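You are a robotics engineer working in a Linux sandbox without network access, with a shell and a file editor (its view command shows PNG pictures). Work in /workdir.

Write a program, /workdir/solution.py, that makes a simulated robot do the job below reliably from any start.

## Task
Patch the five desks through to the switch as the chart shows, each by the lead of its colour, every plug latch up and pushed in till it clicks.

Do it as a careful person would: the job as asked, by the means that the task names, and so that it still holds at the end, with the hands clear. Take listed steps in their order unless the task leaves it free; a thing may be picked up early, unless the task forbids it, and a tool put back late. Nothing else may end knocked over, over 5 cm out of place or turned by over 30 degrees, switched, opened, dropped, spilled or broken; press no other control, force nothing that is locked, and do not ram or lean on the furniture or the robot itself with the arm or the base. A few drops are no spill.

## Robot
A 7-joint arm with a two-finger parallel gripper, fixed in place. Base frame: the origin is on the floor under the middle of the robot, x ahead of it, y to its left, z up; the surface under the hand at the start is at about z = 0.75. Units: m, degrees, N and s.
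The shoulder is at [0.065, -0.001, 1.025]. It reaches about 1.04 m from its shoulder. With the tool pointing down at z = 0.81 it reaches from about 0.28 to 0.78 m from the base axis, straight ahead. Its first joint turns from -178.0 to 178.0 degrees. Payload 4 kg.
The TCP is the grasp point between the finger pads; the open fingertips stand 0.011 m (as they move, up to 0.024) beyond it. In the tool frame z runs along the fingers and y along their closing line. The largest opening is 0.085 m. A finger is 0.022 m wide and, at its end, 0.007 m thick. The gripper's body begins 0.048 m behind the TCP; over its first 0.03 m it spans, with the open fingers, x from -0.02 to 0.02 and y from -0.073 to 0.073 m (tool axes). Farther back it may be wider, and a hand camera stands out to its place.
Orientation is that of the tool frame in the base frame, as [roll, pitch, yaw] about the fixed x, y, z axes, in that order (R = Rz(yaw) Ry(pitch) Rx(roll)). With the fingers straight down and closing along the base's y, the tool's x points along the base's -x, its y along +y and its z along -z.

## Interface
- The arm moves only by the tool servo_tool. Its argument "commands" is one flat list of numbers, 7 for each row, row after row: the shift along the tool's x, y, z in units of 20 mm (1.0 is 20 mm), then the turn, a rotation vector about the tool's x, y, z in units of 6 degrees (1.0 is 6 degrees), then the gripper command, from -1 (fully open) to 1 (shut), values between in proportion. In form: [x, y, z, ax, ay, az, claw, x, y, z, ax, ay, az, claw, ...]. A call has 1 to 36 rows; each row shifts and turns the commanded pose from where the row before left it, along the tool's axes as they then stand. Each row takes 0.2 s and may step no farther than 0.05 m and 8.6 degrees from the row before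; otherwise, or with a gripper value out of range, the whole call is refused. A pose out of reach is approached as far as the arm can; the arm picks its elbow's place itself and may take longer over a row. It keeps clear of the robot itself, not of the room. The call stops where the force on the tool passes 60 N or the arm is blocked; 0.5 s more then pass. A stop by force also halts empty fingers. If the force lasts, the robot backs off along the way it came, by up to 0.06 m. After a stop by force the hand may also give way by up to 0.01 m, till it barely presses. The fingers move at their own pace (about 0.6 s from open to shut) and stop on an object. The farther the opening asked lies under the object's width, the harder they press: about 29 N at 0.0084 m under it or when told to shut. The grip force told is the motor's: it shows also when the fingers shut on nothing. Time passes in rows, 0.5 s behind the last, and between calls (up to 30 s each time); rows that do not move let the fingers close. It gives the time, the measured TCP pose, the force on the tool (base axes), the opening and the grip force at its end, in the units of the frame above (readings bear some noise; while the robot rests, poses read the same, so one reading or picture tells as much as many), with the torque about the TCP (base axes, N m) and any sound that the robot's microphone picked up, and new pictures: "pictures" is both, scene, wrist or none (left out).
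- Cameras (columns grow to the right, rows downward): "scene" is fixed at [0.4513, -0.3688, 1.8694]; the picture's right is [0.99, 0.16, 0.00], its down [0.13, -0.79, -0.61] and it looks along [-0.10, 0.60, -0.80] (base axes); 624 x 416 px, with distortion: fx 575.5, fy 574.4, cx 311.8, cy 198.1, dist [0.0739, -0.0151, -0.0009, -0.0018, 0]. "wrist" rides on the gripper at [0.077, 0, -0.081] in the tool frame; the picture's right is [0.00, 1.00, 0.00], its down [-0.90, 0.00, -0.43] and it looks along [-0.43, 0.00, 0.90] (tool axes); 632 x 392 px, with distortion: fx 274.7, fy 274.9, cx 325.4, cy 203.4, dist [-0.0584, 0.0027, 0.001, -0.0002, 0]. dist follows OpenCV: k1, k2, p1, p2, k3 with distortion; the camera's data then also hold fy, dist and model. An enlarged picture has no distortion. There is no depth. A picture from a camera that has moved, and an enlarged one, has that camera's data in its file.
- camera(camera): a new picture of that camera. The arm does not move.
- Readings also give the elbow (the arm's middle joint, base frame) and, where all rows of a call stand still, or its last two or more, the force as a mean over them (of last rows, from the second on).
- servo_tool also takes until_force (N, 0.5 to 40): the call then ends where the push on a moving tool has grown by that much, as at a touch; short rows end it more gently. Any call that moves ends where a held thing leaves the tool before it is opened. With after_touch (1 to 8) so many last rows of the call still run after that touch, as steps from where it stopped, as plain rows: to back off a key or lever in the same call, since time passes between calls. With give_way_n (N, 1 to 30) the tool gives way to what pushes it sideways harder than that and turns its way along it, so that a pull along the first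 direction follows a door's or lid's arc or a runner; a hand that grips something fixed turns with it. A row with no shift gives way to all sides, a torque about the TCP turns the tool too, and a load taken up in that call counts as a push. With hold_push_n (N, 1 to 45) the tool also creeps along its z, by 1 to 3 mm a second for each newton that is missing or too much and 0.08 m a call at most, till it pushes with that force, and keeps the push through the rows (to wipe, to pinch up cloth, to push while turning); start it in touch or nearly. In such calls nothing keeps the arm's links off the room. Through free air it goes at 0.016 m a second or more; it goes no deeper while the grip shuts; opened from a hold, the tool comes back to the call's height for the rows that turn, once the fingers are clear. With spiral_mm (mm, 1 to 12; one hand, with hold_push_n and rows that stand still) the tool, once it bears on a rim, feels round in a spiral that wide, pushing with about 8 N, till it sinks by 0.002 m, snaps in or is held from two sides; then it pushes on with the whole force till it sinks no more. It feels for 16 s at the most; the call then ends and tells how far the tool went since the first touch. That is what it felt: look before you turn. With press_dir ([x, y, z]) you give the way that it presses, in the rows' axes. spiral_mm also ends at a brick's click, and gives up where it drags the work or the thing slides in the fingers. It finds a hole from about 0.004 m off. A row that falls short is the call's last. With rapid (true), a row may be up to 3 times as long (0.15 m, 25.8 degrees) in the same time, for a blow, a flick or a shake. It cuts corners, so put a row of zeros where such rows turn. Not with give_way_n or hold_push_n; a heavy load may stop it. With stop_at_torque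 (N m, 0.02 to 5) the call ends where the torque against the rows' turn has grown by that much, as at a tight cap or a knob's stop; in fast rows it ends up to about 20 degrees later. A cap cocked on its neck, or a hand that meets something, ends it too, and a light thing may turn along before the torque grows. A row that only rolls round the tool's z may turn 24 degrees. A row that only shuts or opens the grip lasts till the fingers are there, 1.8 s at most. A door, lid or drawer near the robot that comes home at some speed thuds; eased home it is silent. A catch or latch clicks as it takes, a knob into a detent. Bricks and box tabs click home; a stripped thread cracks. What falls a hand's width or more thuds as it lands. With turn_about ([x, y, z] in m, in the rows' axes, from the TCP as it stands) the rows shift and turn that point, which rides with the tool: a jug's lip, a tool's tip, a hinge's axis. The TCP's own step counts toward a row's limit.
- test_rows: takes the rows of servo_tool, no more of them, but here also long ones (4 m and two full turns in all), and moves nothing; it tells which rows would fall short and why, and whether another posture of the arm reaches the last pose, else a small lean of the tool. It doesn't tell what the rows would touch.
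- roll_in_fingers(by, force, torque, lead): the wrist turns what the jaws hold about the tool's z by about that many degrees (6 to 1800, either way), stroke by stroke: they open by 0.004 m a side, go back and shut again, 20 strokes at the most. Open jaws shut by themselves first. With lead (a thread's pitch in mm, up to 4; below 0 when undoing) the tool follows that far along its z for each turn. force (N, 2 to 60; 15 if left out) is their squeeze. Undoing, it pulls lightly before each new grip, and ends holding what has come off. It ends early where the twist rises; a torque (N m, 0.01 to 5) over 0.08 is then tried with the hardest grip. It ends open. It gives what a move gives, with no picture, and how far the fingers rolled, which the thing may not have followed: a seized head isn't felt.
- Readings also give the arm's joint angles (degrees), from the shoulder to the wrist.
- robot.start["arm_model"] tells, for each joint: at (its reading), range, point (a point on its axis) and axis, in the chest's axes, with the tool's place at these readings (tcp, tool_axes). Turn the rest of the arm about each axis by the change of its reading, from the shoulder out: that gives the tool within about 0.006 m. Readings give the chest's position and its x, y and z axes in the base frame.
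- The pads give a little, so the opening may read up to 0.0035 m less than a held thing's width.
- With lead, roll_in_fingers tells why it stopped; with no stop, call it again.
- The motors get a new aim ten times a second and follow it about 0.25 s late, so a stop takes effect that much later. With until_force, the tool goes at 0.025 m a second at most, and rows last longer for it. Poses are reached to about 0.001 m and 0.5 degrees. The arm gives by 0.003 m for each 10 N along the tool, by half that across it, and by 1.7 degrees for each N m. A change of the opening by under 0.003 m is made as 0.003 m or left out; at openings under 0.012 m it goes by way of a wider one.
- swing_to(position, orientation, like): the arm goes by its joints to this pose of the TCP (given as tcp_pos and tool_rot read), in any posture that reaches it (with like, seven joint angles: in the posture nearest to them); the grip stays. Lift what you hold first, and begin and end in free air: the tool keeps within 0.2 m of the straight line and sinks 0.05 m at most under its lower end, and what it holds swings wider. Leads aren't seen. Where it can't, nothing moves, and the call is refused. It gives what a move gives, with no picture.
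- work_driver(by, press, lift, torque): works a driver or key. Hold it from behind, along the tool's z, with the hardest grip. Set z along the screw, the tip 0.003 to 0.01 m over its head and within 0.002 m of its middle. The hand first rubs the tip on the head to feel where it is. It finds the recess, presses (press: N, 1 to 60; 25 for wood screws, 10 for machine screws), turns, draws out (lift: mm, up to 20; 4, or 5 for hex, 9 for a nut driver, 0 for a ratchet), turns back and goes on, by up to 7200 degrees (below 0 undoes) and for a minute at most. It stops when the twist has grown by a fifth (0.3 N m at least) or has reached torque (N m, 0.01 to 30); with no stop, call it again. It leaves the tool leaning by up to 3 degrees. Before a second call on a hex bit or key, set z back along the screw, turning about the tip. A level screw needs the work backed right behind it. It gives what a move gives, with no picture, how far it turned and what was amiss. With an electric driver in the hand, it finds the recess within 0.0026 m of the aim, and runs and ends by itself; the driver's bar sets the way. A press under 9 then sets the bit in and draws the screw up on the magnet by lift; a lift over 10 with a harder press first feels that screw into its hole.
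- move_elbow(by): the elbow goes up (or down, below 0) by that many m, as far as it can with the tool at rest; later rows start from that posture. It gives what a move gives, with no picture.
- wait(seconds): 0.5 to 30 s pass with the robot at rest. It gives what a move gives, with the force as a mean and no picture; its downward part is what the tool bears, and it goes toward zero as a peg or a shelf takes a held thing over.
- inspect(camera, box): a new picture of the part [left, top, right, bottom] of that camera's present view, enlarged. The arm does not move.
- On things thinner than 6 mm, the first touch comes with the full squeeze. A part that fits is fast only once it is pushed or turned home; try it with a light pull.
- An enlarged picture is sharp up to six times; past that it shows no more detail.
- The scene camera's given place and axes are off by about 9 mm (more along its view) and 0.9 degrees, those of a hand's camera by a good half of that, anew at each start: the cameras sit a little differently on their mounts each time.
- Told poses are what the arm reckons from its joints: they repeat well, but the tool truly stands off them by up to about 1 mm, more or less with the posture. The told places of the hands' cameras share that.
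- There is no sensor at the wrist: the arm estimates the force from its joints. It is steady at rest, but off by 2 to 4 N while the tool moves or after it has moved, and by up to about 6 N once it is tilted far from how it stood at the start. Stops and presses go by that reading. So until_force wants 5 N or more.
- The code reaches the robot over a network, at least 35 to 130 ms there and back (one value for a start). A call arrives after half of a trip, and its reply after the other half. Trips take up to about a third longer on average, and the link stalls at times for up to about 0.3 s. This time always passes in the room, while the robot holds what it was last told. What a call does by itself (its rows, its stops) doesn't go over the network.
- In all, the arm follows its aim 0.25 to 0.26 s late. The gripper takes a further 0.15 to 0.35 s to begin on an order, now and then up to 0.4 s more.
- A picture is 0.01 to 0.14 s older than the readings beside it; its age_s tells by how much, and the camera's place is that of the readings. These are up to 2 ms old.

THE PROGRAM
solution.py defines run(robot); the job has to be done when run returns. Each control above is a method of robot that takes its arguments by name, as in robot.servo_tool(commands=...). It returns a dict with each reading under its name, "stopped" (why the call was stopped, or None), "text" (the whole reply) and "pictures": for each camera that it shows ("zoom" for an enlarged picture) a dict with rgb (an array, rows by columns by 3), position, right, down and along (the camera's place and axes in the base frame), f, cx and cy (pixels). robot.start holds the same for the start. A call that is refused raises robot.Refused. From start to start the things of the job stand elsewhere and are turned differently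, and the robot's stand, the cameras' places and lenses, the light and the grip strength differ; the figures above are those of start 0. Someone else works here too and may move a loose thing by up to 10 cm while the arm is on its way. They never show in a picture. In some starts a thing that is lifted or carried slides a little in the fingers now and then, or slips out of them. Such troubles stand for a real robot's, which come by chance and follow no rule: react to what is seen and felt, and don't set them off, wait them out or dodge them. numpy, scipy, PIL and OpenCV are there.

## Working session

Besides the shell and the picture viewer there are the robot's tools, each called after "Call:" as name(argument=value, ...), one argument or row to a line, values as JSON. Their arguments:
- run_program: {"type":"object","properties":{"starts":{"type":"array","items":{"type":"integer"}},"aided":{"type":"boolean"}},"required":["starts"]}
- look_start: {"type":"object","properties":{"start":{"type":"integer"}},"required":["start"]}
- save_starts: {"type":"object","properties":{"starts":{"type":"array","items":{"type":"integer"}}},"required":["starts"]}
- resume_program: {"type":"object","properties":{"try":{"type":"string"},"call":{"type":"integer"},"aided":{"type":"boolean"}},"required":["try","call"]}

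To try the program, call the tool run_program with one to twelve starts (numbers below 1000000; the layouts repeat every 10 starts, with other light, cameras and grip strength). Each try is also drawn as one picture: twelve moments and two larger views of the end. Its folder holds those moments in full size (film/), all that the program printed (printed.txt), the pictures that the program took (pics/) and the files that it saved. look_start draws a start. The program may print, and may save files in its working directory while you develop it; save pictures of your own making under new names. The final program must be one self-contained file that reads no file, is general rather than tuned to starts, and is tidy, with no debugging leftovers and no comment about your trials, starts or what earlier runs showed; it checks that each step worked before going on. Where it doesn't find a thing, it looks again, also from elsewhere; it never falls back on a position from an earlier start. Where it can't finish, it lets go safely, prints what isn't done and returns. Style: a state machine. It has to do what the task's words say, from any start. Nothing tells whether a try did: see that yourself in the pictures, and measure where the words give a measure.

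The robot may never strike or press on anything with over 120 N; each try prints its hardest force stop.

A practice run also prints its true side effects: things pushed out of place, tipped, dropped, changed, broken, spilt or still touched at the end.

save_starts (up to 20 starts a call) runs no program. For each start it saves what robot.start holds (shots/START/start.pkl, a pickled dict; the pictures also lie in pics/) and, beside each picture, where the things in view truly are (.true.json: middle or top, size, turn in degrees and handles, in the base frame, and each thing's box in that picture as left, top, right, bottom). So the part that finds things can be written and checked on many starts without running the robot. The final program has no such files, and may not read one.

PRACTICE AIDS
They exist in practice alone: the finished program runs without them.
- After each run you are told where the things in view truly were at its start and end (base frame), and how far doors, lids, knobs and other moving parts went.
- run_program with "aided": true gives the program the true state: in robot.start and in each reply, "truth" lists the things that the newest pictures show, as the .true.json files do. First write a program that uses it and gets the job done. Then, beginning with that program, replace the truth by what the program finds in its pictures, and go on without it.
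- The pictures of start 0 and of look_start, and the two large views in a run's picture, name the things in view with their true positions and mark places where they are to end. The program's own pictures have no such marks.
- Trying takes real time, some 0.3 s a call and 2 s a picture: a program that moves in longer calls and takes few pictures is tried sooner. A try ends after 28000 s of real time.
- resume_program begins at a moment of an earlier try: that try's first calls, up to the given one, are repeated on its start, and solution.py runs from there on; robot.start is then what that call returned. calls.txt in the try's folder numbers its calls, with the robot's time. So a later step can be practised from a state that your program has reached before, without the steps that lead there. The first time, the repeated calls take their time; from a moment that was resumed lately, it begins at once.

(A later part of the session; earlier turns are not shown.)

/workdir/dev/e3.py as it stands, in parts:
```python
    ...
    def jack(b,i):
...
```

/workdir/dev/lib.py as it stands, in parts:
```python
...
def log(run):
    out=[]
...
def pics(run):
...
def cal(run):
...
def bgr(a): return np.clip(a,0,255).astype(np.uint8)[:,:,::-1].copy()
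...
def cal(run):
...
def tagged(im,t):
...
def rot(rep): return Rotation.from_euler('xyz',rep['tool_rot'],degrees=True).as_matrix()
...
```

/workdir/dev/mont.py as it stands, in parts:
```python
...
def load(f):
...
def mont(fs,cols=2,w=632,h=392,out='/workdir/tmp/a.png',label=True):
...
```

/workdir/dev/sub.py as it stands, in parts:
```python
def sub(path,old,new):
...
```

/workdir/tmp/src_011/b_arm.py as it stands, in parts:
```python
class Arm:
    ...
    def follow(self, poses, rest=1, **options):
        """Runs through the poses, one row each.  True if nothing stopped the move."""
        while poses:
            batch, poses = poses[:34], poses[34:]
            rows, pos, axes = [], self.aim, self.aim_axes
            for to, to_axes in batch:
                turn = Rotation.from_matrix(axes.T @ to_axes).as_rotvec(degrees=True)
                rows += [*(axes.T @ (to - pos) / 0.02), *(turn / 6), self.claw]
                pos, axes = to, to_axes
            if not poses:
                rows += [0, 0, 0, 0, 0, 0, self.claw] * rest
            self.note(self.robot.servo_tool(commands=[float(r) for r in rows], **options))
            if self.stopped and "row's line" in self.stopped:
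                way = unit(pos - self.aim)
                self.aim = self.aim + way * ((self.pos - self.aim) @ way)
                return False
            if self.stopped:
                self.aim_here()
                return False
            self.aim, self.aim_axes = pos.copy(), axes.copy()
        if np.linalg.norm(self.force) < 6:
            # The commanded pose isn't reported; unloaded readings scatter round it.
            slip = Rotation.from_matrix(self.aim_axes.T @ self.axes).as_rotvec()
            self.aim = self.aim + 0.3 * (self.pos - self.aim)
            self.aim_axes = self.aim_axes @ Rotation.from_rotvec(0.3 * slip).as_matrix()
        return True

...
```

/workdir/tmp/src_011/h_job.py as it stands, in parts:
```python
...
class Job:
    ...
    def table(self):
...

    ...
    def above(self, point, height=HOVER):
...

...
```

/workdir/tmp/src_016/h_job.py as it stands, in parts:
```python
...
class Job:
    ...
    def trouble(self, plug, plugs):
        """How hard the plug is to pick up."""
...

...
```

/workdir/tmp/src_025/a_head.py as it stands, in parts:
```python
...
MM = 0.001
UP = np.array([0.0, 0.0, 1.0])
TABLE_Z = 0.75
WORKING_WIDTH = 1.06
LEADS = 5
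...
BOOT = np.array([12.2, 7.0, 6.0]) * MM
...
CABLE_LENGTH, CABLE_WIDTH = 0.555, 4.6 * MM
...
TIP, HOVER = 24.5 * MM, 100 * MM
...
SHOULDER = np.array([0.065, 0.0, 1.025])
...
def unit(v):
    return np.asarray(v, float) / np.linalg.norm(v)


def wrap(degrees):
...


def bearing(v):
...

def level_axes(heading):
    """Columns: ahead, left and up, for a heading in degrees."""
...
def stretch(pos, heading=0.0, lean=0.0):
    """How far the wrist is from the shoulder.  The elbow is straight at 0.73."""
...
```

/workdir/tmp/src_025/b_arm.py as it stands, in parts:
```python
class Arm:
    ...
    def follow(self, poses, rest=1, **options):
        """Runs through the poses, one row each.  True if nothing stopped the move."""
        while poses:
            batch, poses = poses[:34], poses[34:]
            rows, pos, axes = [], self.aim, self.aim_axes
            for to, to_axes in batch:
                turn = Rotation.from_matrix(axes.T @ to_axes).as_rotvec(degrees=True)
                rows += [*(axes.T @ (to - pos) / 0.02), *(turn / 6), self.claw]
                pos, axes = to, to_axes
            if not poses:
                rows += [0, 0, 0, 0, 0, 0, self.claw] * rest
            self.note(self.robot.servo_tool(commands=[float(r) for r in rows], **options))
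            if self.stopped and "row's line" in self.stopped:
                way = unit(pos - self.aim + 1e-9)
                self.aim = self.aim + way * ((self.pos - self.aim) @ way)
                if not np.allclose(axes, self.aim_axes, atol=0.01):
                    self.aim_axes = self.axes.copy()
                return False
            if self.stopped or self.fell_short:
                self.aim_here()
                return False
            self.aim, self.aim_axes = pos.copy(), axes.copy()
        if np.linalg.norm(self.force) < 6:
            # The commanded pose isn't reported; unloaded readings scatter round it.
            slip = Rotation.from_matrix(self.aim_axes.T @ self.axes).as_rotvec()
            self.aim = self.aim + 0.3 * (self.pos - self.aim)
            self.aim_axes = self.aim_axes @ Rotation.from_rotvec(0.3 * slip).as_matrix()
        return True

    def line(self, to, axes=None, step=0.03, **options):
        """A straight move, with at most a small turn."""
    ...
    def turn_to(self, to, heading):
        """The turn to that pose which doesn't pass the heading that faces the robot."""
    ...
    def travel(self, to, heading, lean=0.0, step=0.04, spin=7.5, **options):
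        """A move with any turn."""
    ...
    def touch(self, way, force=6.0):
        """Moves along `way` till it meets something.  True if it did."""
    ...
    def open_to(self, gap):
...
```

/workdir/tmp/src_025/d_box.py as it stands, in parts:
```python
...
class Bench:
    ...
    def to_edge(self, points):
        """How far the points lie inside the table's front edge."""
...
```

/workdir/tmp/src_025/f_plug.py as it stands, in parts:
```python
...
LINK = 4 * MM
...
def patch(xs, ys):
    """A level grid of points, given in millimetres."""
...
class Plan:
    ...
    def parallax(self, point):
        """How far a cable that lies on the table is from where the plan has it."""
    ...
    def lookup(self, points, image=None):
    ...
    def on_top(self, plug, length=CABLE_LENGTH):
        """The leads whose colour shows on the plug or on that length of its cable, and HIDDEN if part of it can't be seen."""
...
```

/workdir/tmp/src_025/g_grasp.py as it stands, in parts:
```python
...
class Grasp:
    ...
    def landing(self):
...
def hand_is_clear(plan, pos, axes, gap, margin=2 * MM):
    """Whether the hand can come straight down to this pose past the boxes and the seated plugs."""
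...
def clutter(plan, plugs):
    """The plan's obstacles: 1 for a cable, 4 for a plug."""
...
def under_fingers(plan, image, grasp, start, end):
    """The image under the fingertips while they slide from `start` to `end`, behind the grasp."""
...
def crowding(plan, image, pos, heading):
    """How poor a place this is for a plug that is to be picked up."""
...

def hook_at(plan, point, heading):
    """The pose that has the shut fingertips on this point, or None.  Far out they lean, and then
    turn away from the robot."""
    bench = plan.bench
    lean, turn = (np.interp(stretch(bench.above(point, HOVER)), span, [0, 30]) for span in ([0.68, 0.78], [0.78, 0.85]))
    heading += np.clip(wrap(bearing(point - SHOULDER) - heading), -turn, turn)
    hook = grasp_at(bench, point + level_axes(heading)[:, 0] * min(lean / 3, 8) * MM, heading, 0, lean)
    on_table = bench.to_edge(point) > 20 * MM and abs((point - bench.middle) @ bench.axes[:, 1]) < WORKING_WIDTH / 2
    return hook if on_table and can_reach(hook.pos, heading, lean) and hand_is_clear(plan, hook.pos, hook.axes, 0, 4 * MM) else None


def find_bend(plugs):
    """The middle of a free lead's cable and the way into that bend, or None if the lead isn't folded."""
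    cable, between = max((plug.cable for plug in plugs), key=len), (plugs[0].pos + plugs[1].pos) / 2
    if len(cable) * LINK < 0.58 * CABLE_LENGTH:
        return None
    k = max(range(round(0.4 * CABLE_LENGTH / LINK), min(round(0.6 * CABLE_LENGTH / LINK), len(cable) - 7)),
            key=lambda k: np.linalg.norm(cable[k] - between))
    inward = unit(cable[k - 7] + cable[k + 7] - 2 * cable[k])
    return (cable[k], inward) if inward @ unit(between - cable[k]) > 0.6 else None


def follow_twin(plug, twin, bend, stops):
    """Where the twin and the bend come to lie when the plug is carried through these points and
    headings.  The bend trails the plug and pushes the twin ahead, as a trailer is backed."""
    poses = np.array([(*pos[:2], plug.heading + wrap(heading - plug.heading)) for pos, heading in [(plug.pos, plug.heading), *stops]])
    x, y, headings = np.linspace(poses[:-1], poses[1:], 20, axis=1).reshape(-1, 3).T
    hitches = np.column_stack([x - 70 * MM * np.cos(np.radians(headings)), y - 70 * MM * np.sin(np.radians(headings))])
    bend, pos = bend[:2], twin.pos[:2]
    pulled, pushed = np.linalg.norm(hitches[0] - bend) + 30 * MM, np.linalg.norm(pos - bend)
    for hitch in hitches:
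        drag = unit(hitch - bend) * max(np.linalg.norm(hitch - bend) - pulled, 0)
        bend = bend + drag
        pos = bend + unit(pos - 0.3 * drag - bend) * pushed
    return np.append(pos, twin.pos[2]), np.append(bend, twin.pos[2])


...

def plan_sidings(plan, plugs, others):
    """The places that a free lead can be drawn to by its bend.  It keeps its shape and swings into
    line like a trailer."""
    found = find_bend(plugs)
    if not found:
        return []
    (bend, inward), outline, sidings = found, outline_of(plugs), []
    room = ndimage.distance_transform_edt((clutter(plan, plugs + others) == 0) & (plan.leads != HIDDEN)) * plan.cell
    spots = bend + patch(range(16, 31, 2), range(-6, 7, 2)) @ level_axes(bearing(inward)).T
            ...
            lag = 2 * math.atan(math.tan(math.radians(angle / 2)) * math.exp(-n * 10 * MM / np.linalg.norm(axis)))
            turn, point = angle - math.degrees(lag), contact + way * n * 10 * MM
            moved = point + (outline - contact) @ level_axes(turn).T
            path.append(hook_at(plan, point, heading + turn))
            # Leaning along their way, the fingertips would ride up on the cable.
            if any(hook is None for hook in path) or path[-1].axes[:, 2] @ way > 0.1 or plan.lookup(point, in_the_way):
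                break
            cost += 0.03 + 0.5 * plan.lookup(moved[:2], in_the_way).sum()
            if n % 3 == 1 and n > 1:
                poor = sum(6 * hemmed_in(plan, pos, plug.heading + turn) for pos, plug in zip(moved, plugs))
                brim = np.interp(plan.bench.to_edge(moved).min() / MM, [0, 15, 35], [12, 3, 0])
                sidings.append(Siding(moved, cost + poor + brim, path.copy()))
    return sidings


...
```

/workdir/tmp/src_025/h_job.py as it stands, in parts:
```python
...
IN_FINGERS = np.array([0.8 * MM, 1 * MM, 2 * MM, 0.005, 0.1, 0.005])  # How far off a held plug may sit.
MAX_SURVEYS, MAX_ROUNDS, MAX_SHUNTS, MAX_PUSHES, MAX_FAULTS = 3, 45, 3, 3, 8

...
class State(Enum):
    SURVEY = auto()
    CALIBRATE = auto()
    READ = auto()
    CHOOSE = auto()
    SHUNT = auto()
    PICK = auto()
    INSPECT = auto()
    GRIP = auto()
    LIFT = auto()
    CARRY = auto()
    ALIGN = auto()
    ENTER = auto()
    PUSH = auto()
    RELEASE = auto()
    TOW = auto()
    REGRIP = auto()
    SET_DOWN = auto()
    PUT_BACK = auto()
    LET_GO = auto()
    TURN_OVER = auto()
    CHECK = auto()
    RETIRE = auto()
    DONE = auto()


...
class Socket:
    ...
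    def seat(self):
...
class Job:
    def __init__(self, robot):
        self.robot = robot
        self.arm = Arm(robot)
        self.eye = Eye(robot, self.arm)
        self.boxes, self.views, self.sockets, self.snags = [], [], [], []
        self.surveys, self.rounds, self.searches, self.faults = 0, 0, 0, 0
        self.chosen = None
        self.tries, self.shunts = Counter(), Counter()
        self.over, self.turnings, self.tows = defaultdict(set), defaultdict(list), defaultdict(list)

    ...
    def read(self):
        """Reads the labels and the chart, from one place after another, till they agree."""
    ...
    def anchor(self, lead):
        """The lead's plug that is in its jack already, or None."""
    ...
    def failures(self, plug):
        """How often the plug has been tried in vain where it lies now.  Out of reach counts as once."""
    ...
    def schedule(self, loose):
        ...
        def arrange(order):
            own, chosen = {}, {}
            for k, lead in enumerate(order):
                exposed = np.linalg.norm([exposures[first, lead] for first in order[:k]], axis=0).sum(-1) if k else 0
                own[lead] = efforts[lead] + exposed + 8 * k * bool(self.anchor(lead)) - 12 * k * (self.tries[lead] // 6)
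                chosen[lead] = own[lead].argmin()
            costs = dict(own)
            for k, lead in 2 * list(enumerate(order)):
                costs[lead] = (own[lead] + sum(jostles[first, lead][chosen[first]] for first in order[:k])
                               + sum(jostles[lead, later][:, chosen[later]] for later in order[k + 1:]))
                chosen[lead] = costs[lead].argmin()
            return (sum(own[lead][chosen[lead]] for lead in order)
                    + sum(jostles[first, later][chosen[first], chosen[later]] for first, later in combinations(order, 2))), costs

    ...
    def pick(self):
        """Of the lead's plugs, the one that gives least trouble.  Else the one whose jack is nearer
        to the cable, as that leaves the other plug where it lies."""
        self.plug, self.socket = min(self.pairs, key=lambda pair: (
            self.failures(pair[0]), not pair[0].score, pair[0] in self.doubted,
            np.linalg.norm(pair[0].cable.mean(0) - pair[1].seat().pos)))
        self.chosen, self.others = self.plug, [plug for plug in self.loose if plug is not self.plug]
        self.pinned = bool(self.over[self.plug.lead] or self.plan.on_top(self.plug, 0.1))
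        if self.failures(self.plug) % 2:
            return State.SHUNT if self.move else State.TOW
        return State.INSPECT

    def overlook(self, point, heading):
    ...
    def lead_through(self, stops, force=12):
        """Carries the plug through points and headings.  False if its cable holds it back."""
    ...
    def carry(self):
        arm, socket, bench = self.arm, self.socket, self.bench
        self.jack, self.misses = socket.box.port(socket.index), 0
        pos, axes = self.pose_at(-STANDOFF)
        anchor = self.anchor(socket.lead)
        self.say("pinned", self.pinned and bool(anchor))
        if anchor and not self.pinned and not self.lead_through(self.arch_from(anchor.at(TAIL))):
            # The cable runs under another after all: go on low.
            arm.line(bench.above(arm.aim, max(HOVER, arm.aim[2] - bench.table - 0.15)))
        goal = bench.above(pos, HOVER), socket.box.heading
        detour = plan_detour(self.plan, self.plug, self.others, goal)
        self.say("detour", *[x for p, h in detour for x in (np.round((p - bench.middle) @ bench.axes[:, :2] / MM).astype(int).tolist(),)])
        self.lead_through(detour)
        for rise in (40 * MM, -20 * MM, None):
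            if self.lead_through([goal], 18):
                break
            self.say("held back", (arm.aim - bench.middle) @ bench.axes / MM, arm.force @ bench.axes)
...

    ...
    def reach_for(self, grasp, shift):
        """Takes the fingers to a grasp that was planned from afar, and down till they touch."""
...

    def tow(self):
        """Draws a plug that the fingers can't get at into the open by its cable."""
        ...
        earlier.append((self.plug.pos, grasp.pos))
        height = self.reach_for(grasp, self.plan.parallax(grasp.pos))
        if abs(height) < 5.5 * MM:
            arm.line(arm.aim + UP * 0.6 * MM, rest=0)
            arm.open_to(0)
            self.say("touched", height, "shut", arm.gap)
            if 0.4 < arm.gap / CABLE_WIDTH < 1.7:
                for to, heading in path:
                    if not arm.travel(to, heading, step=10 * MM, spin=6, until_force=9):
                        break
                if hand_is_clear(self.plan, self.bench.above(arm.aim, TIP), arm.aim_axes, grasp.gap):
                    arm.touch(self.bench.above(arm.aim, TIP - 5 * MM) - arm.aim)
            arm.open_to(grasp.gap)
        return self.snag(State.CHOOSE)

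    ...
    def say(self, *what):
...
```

```bash
cd /workdir; sed -n 3,40p runs/026_start124/notes.txt | cut -c1-130; grep -E "pinch|no |SHORT|STOP" runs/026_start12[78]/notes.txt | cut -c14-110; python3 - <<'P'
exec(open('/workdir/dev/lib.py').read())
P=[p for p in pics('026_start124') if p['tag']=='X']
Q=[p for p in pics('026_start128') if p['tag']=='X']
mont([tagged(bgr(p['pic']['rgb']),p['n']) for p in P[:5]+P[10:11]+Q[-5:-4]+Q[-3:-1]],3,550,366)
P
```

```text
before blue [([-211, -133, 6], 80, 90), ([-170, -140, 6], 80, 90)]
pinch [-244, -416, 7] 0 -0.3 4.1
hang [-177, -185, 371] 0.0041 blue [([-219, -179, 67], 74, 3), ([-127, -206, 72], 74, 3)]
 lay [-251, -330, 370] -180 0.0041 blue [([-208, -315, 67], -90, 6), ([-297, -329, 71], -90, 2)]
 lay [-251, -210, 250] -180 0.0041 blue [([-206, -314, 10], -93, 77), ([-309, -300, 11], -82, 74)]
 lay [-251, -100, 120] -180 0.0041 blue [([-203, -338, 6], -92, 90), ([-314, -331, 6], -84, 90)]
 lay [-251, -51, 40] -180 0.0041 blue [([-202, -326, 6], -91, 90), ([-317, -321, 6], -90, 90)]
before yellow [([-121, -85, 6], 101, 90), ([-79, -77, 6], 101, 90)]
pinch [-47, -361, 7] 6 -0.7 3.6
hang [-97, -125, 370] 0.0036 yellow [([-147, -141, 70], 102, 3), ([-70, -125, 58], 101, 3)]
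   [66] SHORT ['row 24 (row 24: joint 5, 6 at its end (1 is at the shoulder); short by 0.004 m and 3.0 deg']
 lay [-112, -316, 370] -129 0.0036 yellow [([-90, -267, 66], -39, 7), ([-121, -320, 57], -39, 4)]
 lay [-163, -245, 250] -155 0.0036 yellow [([-91, -263, 10], -70, 77), ([-131, -316, 7], -56, 83)]
 lay [-210, -145, 120] -155 0.0036 yellow [([-34, -333, 6], -56, 90), ([-96, -377, 6], -57, 90)]
 lay [-231, -100, 40] -155 0.0036 yellow [([-46, -313, 6], -58, 90), ([-110, -358, 6], -58, 90)]
   [78] SHORT ['row 1']
before orange [([-240, 8, 6], -85, 90), ([-198, 12, 6], -85, 90)]
pinch [-247, 292, 7] 0 -0.4 4.1
hang [-191, 57, 370] 0.0041 orange [([-244, 52, 75], -77, 4), ([-146, 73, 70], -77, 3)]
 lay [-230, 330, 370] -180 0.0041 orange [([-179, 310, 75], 90, 8), ([-273, 320, 71], 91, 4)]
 lay [-231, 210, 250] -180 0.0041 orange [([-170, 289, 12], 99, 71), ([-281, 291, 11], 83, 74)]
 lay [-230, 100, 121] -180 0.0041 orange [([-178, 308, 7], 98, 90), ([-285, 327, 6], 83, 90)]
 lay [-230, 50, 40] -180 0.0041 orange [([-179, 315, 6], 97, 90), ([-288, 323, 6], 91, 90)]
before green [([-150, 27, 6], -114, 90), ([-112, 10, 6], -114, 90)]
pinch [-145, 298, 7] 0 -0.5 4.1
hang [-138, 58, 370] 0.0041 green [([-183, 62, 78], -87, 20), ([-105, 64, 60], -87, 22)]
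 lay [-186, -330, 370] 10 0.0041 green [([-233, -356, 79], -78, 22), ([-147, -260, 69], -73, 25)]
 lay [-206, -211, 250] 10 0.0041 green [([-238, -318, 12], -102, 79), ([-153, -321, 11], -119, 79)]
 lay [-226, -103, 120] 10 0.0041 green [([-244, -337, 6], -114, 90), ([-155, -334, 7], -118, 88)]
 lay [-234, -54, 40] 10 0.0041 green [([-246, -324, 6], -106, 90), ([-155, -326, 6], -110, 88)]
before red [([-96, 120, 6], -86, 90), ([-56, 122, 6], -85, 90)]
pinch [-107, 405, 7] 0 -0.3 4.1
hang [-58, 170, 369] 0.0041 red [([-106, 165, 70], -78, 3), ([-27, 180, 60], -78, 3)]
 lay [-113, 333, 370] -205 0.0041 red [([-71, 295, 72], 66, 7), ([-136, 338, 62], 65, 4)]
 lay [-164, 224, 250] -205 0.0041 red [([-70, 284, 11], 71, 73), ([-150, 330, 9], 61, 79)]
 lay [-209, 125, 120] -205 0.0041 red [([-53, 307, 6], 69, 90), ([-131, 363, 6], 67, 90)]
 lay [-230, 79, 39] -205 0.0041 red [([-56, 294, 6], 64, 90), ([-137, 346, 6], 64, 87)]
end yellow [([-45, -314, 6], -58, 90), ([-109, -359, 6], -58, 90)]
t127/notes.txt:   [8] SHORT ['row 8 (row 8: joint 7 at its end (1 is at the shoulder); short by 0
t127/notes.txt:   [10] SHORT ['row 12 (row 12: joint 4 at its end (1 is at the shoulder); short b
t127/notes.txt:   [16] SHORT ['row 7 (row 7: joint 7 at its end (1 is at the shoulder); short by 
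t127/notes.txt:pinch [-277, -353, 7] 0 0.3 3.9
t127/notes.txt:   [41] SHORT ['row 8 (row 8: joint 5, 7 at its end (1 is at the shoulder); short 
t127/notes.txt:pinch [-17, -381, 7] 0 0.0 3.9
t127/notes.txt:pinch [-210, 424, 7] 18 0.3 3.5
t127/notes.txt:   [92] SHORT ['row 24 (row 24: joint 5, 6 at its end (1 is at the shoulder); shor
t127/notes.txt:pinch [-131, 297, 7] 4 7.6 0.0
t127/notes.txt:   [133] SHORT ['row 13 (row 13: joint 4 at its end (1 is at the shoulder); short 
t127/notes.txt:   [135] SHORT ['row 1 (row 1: joint 4 at its end (1 is at the shoulder); short by
t127/notes.txt:pinch [-11, 402, 7] 30 75.1 0.0
t127/notes.txt:   [142] SHORT ['row 13 (row 13: joint 4 at its end (1 is at the shoulder); short 
t128/notes.txt:pinch [-271, -314, 7] 0 -0.4 4.0
t128/notes.txt:   [44] SHORT ['row 7 (row 7: joint 5, 7 at its end (1 is at the shoulder); short 
t128/notes.txt:pinch [-10, -412, 7] 7 -1.0 4.0
t128/notes.txt:   [79] SHORT ['row 1']
t128/notes.txt:pinch [-245, 372, 7] 0 -0.8 4.0
t128/notes.txt:pinch [-33, 326, 7] 14 -1.7 3.6
t128/notes.txt:pinch [-228, 261, 7] 0 -0.8 4.0
t128/notes.txt:   [146] SHORT ['row 11 (row 11: joint 5, 6 at its end (1 is at the shoulder); sho
```

View /workdir/tmp/a.png

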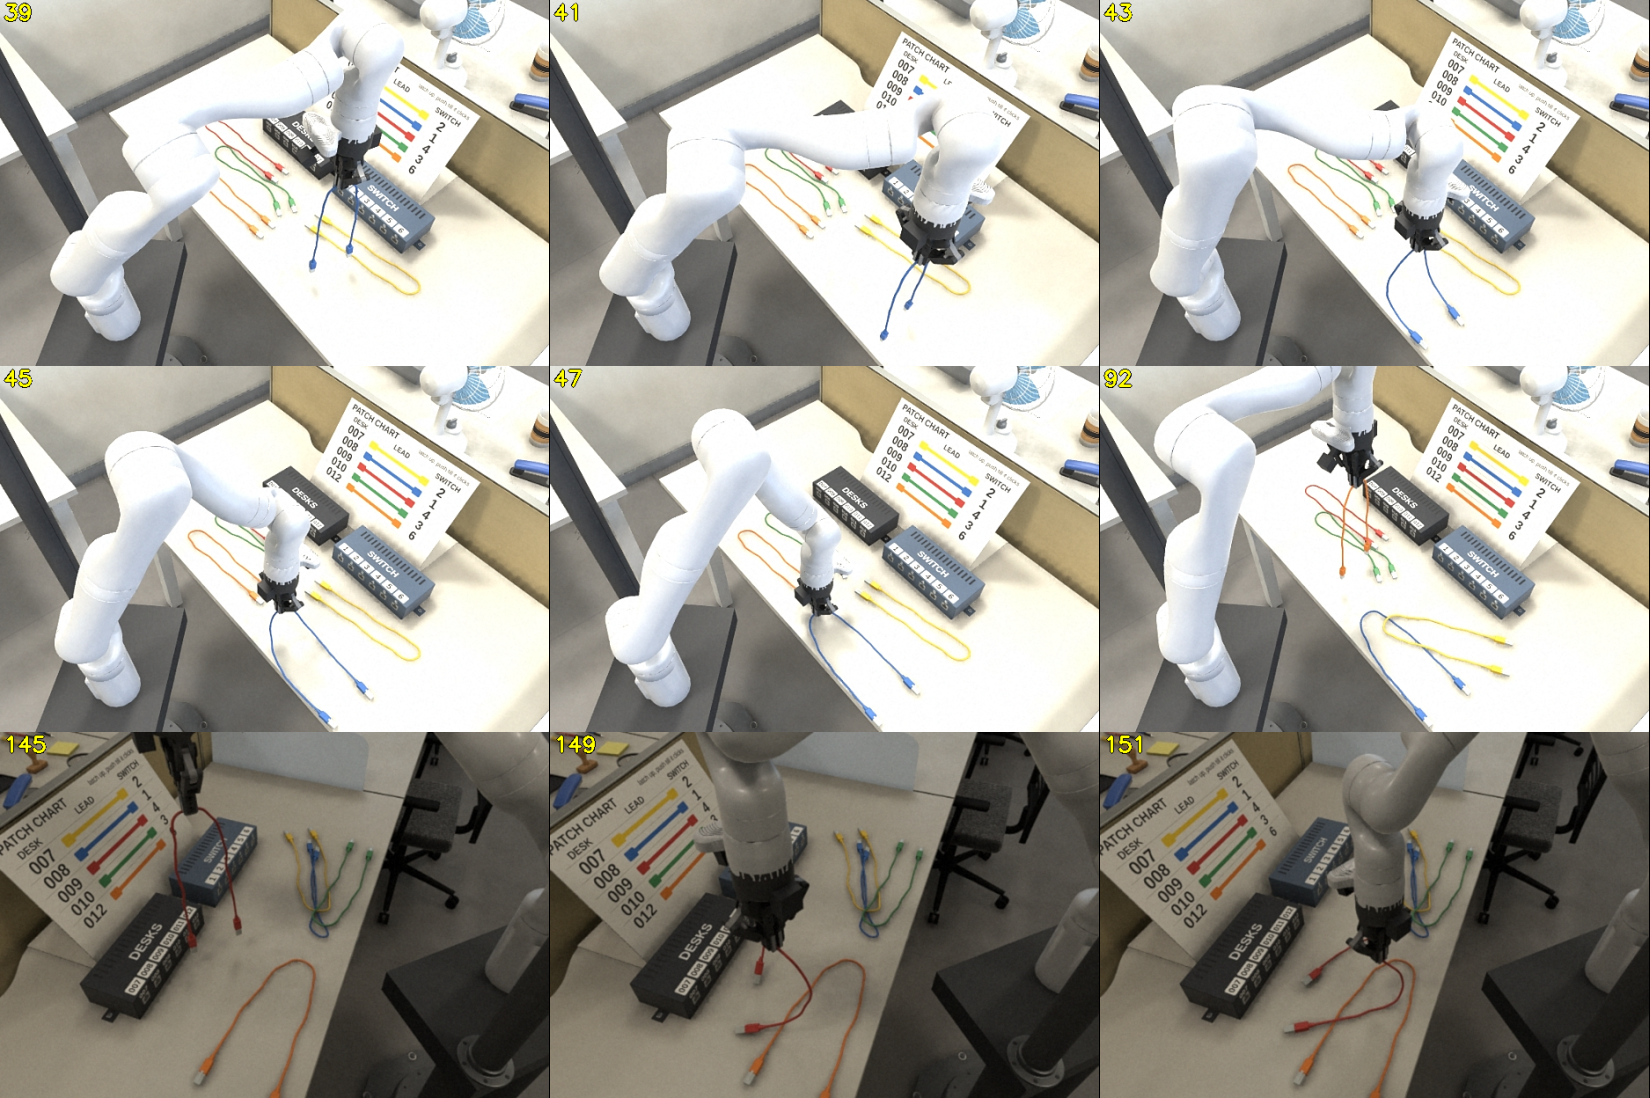

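```bash
cd /workdir && python3 - <<'P'
exec(open('/workdir/dev/lib.py').read())
for run,ns in (('026_start124',(38,40,42,44,46,64,66,68,78)),('026_start127',(37,39,41,43,45,90,92,94)),('026_start128',(40,42,44,46,144,146,148,150))):
    L=log(run);m,B,pal=cal(run);A=B[0].axes;mid=(B[0].foot+B[1].foot)/2
    print(run,'shoulder',np.round((SHOULDER-mid)@A*1e3))
    for n,name,k,tag,r in L:
        if n in ns and 'tcp_pos' in r:
            p=np.array(r['tcp_pos']);print(n,np.round((p-mid)@A*1e3),'r %.2f'%np.linalg.norm((p-SHOULDER)[:2]),'rel',round(wrap(bearing(rot(r)[:,1])-90-bearing(p-SHOULDER))),np.round(r['joint angles']).astype(int),'SHORT'*any(a.startswith('out of') for a in r))
s=pickle.load(open(glob.glob('/workdir/shots/0/start.pkl')[0],'rb'));am=s['arm_model'];print([j['range'] for j in am['joints']] if 'joints' in am else am.keys())
for k in range(10):
    m,B,pal=cal(f'025_start12{k}');A=B[0].axes;mid=(B[0].foot+B[1].foot)/2;print(k,np.round((SHOULDER-mid)@A*1e3)[:2],end='; ')
P
```

```text
026_start124 shoulder [-616.   23.  275.]
38 [-177. -185.  371.] r 0.49 rel 9 [  -7   33  -56   60 -153  -98  -10] 
40 [-251. -330.  370.] r 0.51 rel -136 [ -12   31  -27   54 -166  -98 -145] 
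42 [-251. -210.  250.] r 0.43 rel -147 [  -8   23  -29   90 -169  -70 -158] 
44 [-251. -100.  120.] r 0.39 rel -161 [   9   26  -23  112 -166  -44 -175] 
46 [-251.  -51.   40.] r 0.37 rel -169 [  29   33   -6  119 -173  -28 -175] 
64 [ -97. -125.  370.] r 0.54 rel 28 [   4   38  -57   53 -149  -96   10] 
66 [-112. -316.  370.] r 0.61 rel -95 [  11   52   -6   10 -174 -117  -95] SHORT
68 [-163. -245.  250.] r 0.53 rel -124 [  -3   36  -33   70 -161  -79 -138] 
78 [-165.    0.  350.] r 0.45 rel 3 [  25   28  -30   65 -167  -97   -7] SHORT
026_start127 shoulder [-617. -181.  275.]
37 [-252. -114.  370.] r 0.37 rel -16 [  18   12  -47   83 -171  -88  -25] 
39 [-250. -329.  370.] r 0.40 rel -158 [   8   13  -19   79 -176  -89 -162] 
41 [-250. -238.  276.] r 0.37 rel -171 [  17   12  -23   98 -175  -71 -176] SHORT
43 [-250. -160.  188.] r 0.37 rel 21 [   2   30  -64  108 -150  -62  -10] 
90 [-192.  185.  370.] r 0.56 rel -37 [  66   31  -50   64 -141  -85  -61] 
92 [-221.  293.  369.] r 0.62 rel 87 [  92   53  -12    9 -174 -117   87] SHORT
94 [-231.  209.  250.] r 0.55 rel 135 [  70   41  -42   65 -154  -83  118] 
026_start128 shoulder [-617.  -83.  275.]
40 [-250. -330.  370.] r 0.44 rel -146 [  -3   20  -21   70 -173  -91 -152] 
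42 [-251. -210.  250.] r 0.39 rel -161 [   6   16  -24   98 -173  -67 -168] 
44 [-250. -139.  163.] r 0.37 rel -171 [  27   19  -11  111 -175  -50 -176] SHORT
46 [-250.  -89.   95.] r 0.37 rel 25 [   4   40  -59  116 -134  -50  -20] 
144 [-56.  93. 370.] r 0.59 rel 28 [  53   47  -40   26 -150 -111   19] 
146 [-89. 225. 369.] r 0.61 rel 76 [  74   52   -5   10 -175 -117   76] SHORT
148 [-163.  224.  250.] r 0.55 rel 121 [  59   40  -39   65 -155  -83  105] 
150 [-211.  124.  119.] r 0.46 rel 128 [  47   38  -38   98 -152  -54  104] 
dict_keys(['at', 'range', 'point', 'axis', 'slides', 'tcp', 'tool_axes'])
0 [-617.  -31.]; 1 [-667.  -33.]; 2 [-617.   19.]; 3 [-567.  -81.]; 4 [-616.   23.]; 5 [-598.  -81.]; 6 [-567.  -31.]; 7 [-617. -181.]; 8 [-617.  -83.]; 9 [-598.  -84.]; 
```

```bash
cd /workdir && python3 - <<'P'
exec(open('dev/sub.py').read())
s=open('src/g_grasp.py').read()
a=s.index('def follow_twin');b=s.index('def plan_sidings')
s=s[:a]+'''def within_reach(pos, heading=0.0, lean=0.0):
    """The point, or one that is nearer to the robot."""
    while stretch(pos, heading, lean) > 0.705:
        pos = pos - unit((pos - SHOULDER) * [1, 1, 0]) * 5 * MM
    return pos


def plan_hoist(plan, plugs, others, jacks):
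    """A grasp on a free lead's bend, and points, headings and leans for the hand that lift the lead
    and lay it down: its plugs in the open, its bend in front of its jacks.  Or None."""
    found = find_bend(plugs)
    if not found:
        return None
    bench, (bend, inward) = plan.bench, found
    image = np.where(plan.leads == plugs[0].lead, 0, clutter(plan, others))
    side = min((90, -90), key=lambda side: abs(wrap(bearing(inward) + side - bearing(bend - SHOULDER))))
    grasp = hook_at(plan, bend, bearing(inward) + side)
    if grasp:
        facing = level_axes(grasp.heading - side)[:, 0]
        spot = min((point for plug in plugs for point in plug.cable if np.linalg.norm(point - bend) < 15 * MM), key=facing.dot)
        grasp = hook_at(plan, spot + facing * 3 * MM, bearing(inward) + side, 20 * MM)
    if not grasp or under_fingers(plan, image, grasp, 0, 0).mean() > 0.01:
        return None
    cost, middle, heading = min(landings(plan, image, others, jacks), key=lambda landing: landing[0])
    global INFO; INFO = cost, middle, heading
    if cost > 6:
        return None
    up = [bench.above(bend + inward * along, height) for along, height in ((0.02, 0.12), (0.12, 0.25), (0.24, 0.37))]
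    path = [(within_reach(pos, grasp.heading, grasp.lean), grasp.heading, grasp.lean) for pos in up] + [(within_reach(up[-1]), grasp.heading, 0)]
    twist = wrap(heading + side - bearing(middle - SHOULDER))
    for along, height in ((15, 370), (5, 335), (-65, 305), (-155, 230), (-235, 120), (-275, 42)):
        pos = bench.above(middle + level_axes(heading)[:, 0] * along * MM, height * MM)
        azimuth = bearing(pos - SHOULDER)
        path.append((pos, azimuth + np.clip(twist + wrap(bearing(middle - SHOULDER) - azimuth), -150, 150), 0))
    return grasp, path


def landings(plan, image, others, jacks):
    """Places for the middle between a hoisted lead's plugs: cost, point and heading."""
    bench = plan.bench
    waiting = np.float32(np.isin(plan.solid, [plug.lead for plug in others]))
    for front, left, turn, side in product(range(120, 241, 15), range(220, 421, 20), (60, 75, 90, 105), (1, -1)):
        middle, heading = bench.spot(-front * MM, side * left * MM, BOOT[2]), bench.heading + side * turn
        axes = level_axes(heading)
        bend = middle - axes[:, 0] * CABLE_LENGTH / 2
        if stretch(bench.above(middle + axes[:, 0] * 15 * MM, 0.37)) < 0.715 and bench.to_edge(bend) > 60 * MM:
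            yield (np.mean([crowding(plan, image, middle + axes[:, 1] * y * MM, heading) for y in (-65, -30, 30, 65)]) * 2
                   + 60 * plan.lookup(middle + patch(range(-300, 0, 6), range(-54, 55, 3)) @ axes.T, waiting).mean()
                   + max(drag_of(bend, jack) for jack in jacks) / (40 * MM) + abs(turn - 80) / 30 + abs(left - 340) / 200), middle, heading


def drag_of(bend, jack):
    """How far a lead's bend is dragged when one of its plugs is taken to the jack."""
    return max(0, np.linalg.norm(jack - bend) - CABLE_LENGTH / 2 - 30 * MM)


def round_about(bench, plugs, goal):
    """Points that take the first plug round its lead's bend to the goal, so that its cable doesn't push the bend away."""
    found = find_bend(plugs)
    if not found:
        return []
    start, end = ((point - found[0]) * [1, 1, 0] for point in (plugs[0].pos, goal))
    swing = wrap(bearing(end) - bearing(start))
    points = [found[0] + level_axes(turn) @ start * 0.9 for turn in np.linspace(0, swing, 2 + int(abs(swing) / 50))[1:-1]]
    return [bench.above(point, HOVER + 30 * MM) - bench.axes[:, 0] * max(0, bench.to_edge(point) - bench.depth) for point in points]


'''+s[b:]
open('src/g_grasp.py','w').write(s)
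sub('src/g_grasp.py','''def hook_at(plan, point, heading):
    """The pose that has the shut fingertips on this point, or None.''','''def hook_at(plan, point, heading, gap=0.0):
    """The pose that has the fingertips on this point, or None.''')
sub('src/g_grasp.py',"min(lean / 3, 8) * MM, heading, 0, lean)","min(lean / 3, 8) * MM, heading, gap, lean)")
sub('src/g_grasp.py',"hook.axes, 0, 4 * MM)","hook.axes, gap, 4 * MM)")
sub('src/g_grasp.py',"            if n % 3 == 1 and n > 1:","            if n % 3 == 1 and n > 1 and hook_at(plan, point + way * 12 * MM, heading + turn):")
sub('src/g_grasp.py','''    cable, between = max((plug.cable for plug in plugs), key=len), (plugs[0].pos + plugs[1].pos) / 2
    if len(cable) * LINK < 0.58 * CABLE_LENGTH:''','''    cable, between = max((plug.cable for plug in plugs), key=len), (plugs[0].pos + plugs[-1].pos) / 2
    if len(plugs) < 2 or len(cable) * LINK < 0.58 * CABLE_LENGTH:''')
sub('src/a_head.py','WORKING_WIDTH = 1.06','WORKING_WIDTH = 1.08')
sub('src/a_head.py','np.asarray(v, float) / np.linalg.norm(v)','np.asarray(v, float) / max(np.linalg.norm(v), 1e-12)')
sub('src/b_arm.py','unit(pos - self.aim + 1e-9)','unit(pos - self.aim)')
h='src/h_job.py'
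sub(h,"MAX_SHUNTS, MAX_PUSHES, MAX_FAULTS = 3, 45, 3, 3, 8","MAX_SHUNTS, MAX_HOISTS, MAX_PUSHES, MAX_FAULTS = 3, 50, 3, 3, 3, 8")
sub(h,"    PICK = auto()\n","    PICK = auto()\n    HOIST = auto()\n")
sub(h,"self.tries, self.shunts = Counter(), Counter()","self.tries, self.shunts, self.hoists, self.laid_out = Counter(), Counter(), Counter(), set()")
sub(h,"8 * k * bool(self.anchor(lead))","8 * k * bool(self.anchor(lead) or lead in self.laid_out)")
sub(h,'''        """Of the lead's plugs, the one that gives least trouble.  Else the one whose jack is nearer
        to the cable, as that leaves the other plug where it lies."""
        self.plug, self.socket = min(self.pairs, key=lambda pair: (
            self.failures(pair[0]), not pair[0].score, pair[0] in self.doubted,
            np.linalg.norm(pair[0].cable.mean(0) - pair[1].seat().pos)))
        self.chosen, self.others = self.plug, [plug for plug in self.loose if plug is not self.plug]
        self.pinned = bool(self.over[self.plug.lead] or self.plan.on_top(self.plug, 0.1))
        if self.failures(self.plug) % 2:
            return State.SHUNT if self.move else State.TOW
        return State.INSPECT
''','''        """Of the lead's plugs, the one that gives least trouble.  Else the one on the side of the
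        boxes, as its cable needn't cross the other."""
        self.plug, self.socket = min(self.pairs, key=lambda pair: (
            self.failures(pair[0]), not pair[0].score, pair[0] in self.doubted, -self.bench.to_edge(pair[0].pos)))
        plug, lead = self.plug, self.plug.lead
        self.chosen, self.others = plug, [other for other in self.loose if other is not plug]
        self.ends = [plug, *(other for other in self.others if other.lead == lead)]
        self.pinned = bool(self.over[lead] or self.plan.on_top(plug, 0.1))
        bend = find_bend(self.ends)
        # A bend that is dragged far pushes the other plug under the patched leads or off the table.
        dragged = bend and lead not in self.laid_out and drag_of(bend[0], self.socket.seat().pos) > 60 * MM
        if bend and self.hoists[lead] < MAX_HOISTS and not self.over[lead] and (dragged or self.failures(plug)):
            self.hoisting = plan_hoist(self.plan, self.ends, [other for other in self.others if other.lead != lead],
                                       [socket.seat().pos for _, socket in self.pairs])
            self.say("hoist", round(drag_of(bend[0], self.socket.seat().pos) / MM), bool(self.hoisting) and (round(self.hoisting[0].lean), round(INFO[0], 1), np.round((INFO[1] - self.bench.middle) @ self.bench.axes[:, :2] / MM).astype(int).tolist(), round(INFO[2] - self.bench.heading)))
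            if self.hoisting:
                return State.HOIST
        if self.failures(plug) % 2:
            return State.SHUNT if self.move else State.TOW
        return State.INSPECT

    def hoist(self):
        """Lifts a free lead by its bend, and lays it where each plug can be taken to its jack alone."""
        arm, lead, (grasp, path) = self.arm, self.plug.lead, self.hoisting
        self.hoists[lead] += 1
        if self.pinch(grasp):
            for k, stop in enumerate(path):
                arm.travel(*stop, step=0.02, spin=6, **({"until_force": 9} if k in (0, 1, 2, len(path) - 1) else {}))
                if arm.stopped and k < 3:
                    arm.line(self.bench.above(grasp.pos, HOVER), grasp.axes)
                    arm.touch(-UP * HOVER)
                    break
            else:
                self.laid_out.add(lead)
        arm.open_to(grasp.gap)
        return State.CHOOSE
''')
sub(h,'''    def tow(self):''','''    def pinch(self, grasp):
        """Grips a cable that lies on the table.  True if the fingers hold one, and only one."""
        height = self.reach_for(grasp, self.plan.parallax(grasp.pos))
        if abs(height) < 5.5 * MM:
            self.arm.line(self.arm.aim + UP * 0.6 * MM, rest=0)
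            self.arm.open_to(0)
        self.say("touched", height, "shut", self.arm.gap)
        return 0.4 < self.arm.gap / CABLE_WIDTH < 1.5

    def tow(self):''')
sub(h,'''        height = self.reach_for(grasp, self.plan.parallax(grasp.pos))
        if abs(height) < 5.5 * MM:
            arm.line(arm.aim + UP * 0.6 * MM, rest=0)
            arm.open_to(0)
            self.say("touched", height, "shut", arm.gap)
            if 0.4 < arm.gap / CABLE_WIDTH < 1.7:
                for to, heading in path:
                    if not arm.travel(to, heading, step=10 * MM, spin=6, until_force=9):
                        break
                if hand_is_clear(self.plan, self.bench.above(arm.aim, TIP), arm.aim_axes, grasp.gap):
                    arm.touch(self.bench.above(arm.aim, TIP - 5 * MM) - arm.aim)
            arm.open_to(grasp.gap)
''','''        if self.pinch(grasp):
            for to, heading in path:
                if not arm.travel(to, heading, step=10 * MM, spin=6, until_force=9):
                    break
            if hand_is_clear(self.plan, self.bench.above(arm.aim, TIP), arm.aim_axes, grasp.gap):
                arm.touch(self.bench.above(arm.aim, TIP - 5 * MM) - arm.aim)
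        arm.open_to(grasp.gap)
''')
s=open(h).read()
a=s.index('        detour = plan_detour');b=s.index('        for rise in (40')
s=s[:a]+'''        points, turn = round_about(bench, self.ends, pos), arm.turn_to(*goal)
        self.say("detour", *[np.round((p - bench.middle) @ bench.axes[:, :2] / MM).astype(int).tolist() for p in points])
        self.lead_through([(point, arm.heading + turn * (k + 1) / len(points)) for k, point in enumerate(points)])
'''+s[b:]
open(h,'w').write(s)
P
cat dev/mk.py; cat dev/ov.py | head -20; python3 dev/t20.py 025_start129:67,93,205,455,479,507,522,549 025_start127:432,456,463,486; python3 dev/calls.py 025_start129 481 490 | cut -c1-150
```

```text
# caches the overviews of runs (views, seated, truth) in tmp/ov/
exec(open('/workdir/dev/lib.py').read())
import os
os.makedirs('/workdir/tmp/ov',exist_ok=True)
for run in sys.argv[1:]:
    P=pics(run);m,B,pal=cal(run);S=states(run)
    for i,p in enumerate(P):
        if p['tag']=='CHOOSE' and p['pic']['f']<300:
            st=[s for s in S if s[0]<p['n']][-1]
            j=i
            while P[j-1]['tag']=='CHOOSE' and P[j-1]['pic']['f']>=300 and P[j-1]['n']>st[0]: j-=1
            pickle.dump(dict(pics=[q['pic'] for q in P[j:i+1]],m=m,B=[(b.foot,b.heading) for b in B],pal=(pal.white,pal.hues),socks=st[3],truth=p['truth']),open(f'/workdir/tmp/ov/{run}_{p["n"]:03d}.pkl','wb'))
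# montage of the overviews of a run (table plane rectified), or of given call numbers
exec(open('/workdir/dev/lib.py').read())
run=sys.argv[1];P=pics(run);m,B,pal=cal(run)
if len(sys.argv)>2 and sys.argv[2][0].isdigit():
    ns=[int(a) for a in sys.argv[2:]];sel=[p for p in P if p['n'] in ns];mont([tagged(bgr(p['pic']['rgb']),p['n']) for p in sel],min(3,len(sel)) if len(sel)!=4 else 2,*( (632,392) if len(sel) in(1,2,4) else (500,310)))
elif len(sys.argv)>2:
    sel=[p for p in P if p['tag']==sys.argv[2]];mont([tagged(bgr(p['pic']['rgb']),p['n']) for p in sel][:16],4,400,248)
else:
    sel=[p for p in P if p['tag'] in('CHOOSE','RETIRE','CHECK') and p['pic']['f']<300]
    mid=(B[0].foot+B[1].foot)/2;A=B[0].axes
    g=grid(mid+UP*0.007,-A[:,1],np.arange(-0.4,0.4,0.001),-A[:,0],np.arange(-0.04,0.36,0.001))
    mont([tagged(bgr(View(p['pic'],m).sample(g)*1.2),p['n']) for p in sel][:18],3,560,280)
482 GRIP servo_tool 1 {} t 1202.1 [-139.9 -308.3  114.1] [-180.0, 0.1, 94.9] F [-0.4  1.3 -0.8] T [-0.18, -0.21, -0.2] gap 0.0218 0.1 q [-42.0, 41.1, 
483 GRIP servo_tool 10 {} t 1204.7 [-168.3 -260.    99.9] [135.3, 0.2, 94.4] F [-1.9  0.4  0.7] T [0.22, -0.16, -0.27] gap 0.0218 0.1 q [-66.7, 38.4, 
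484 GRIP servo_tool 3 {} t 1206.0 [-167.9 -259.    70.2] [135.3, 0.1, 94.4] F [-1.9  0.9 -0.9] T [0.13, -0.38, -0.17] gap 0.0218 0.0 q [-62.4, 43.0, -
485 GRIP servo_tool 14 {'until_force': 7} t 1209.3 [-168.5 -258.6   28.4] [135.2, 0.2, 94.5] F [-0.6  2.1  0.7] T [-0.04, -0.05, -0.38] gap 0.0218 0.0
486 GRIP servo_tool 2 {'until_force': 10} t 1210.4 [-163.4 -259.3   28.5] [135.2, 0.2, 94.5] F [-1.3  2.  -0.5] T [-0.08, -0.27, -0.36] gap 0.0218 0.1
487 GRIP servo_tool 2 {} t 1211.4 [-163.8 -259.4   28.1] [135.1, 0.2, 94.5] F [-2.6  2.1  3.5] T [-0.07, -0.22, -0.38] gap 0.0215 0.0 q [-59.4, 50.9, 
488 GRIP servo_tool 1 {} t 1212.6 [-163.2 -259.    26.1] [135.1, 0.2, 94.5] F [0.2 1.4 0. ] T [0.09, -0.05, -0.27] gap 0.0 26.7 q [-59.2, 51.2, -24.6,
489 GRIP servo_tool 1 {} t 1214.0 [-163.2 -259.    27.1] [135.1, 0.2, 94.5] F [-0.9  0.9  0.6] T [0.12, -0.52, -0.21] gap 0.0218 0.0 q [-59.3, 51.1, -
490 CHOOSE servo_tool 8 {'until_force': 11} t 1219.2 [-163.1 -259.1  129.2] [179.8, 0.1, 94.4] F [ 0.6  0.8 -1.9] T [-0.16, 0.12, -0.14] gap 0.0218 0.
```

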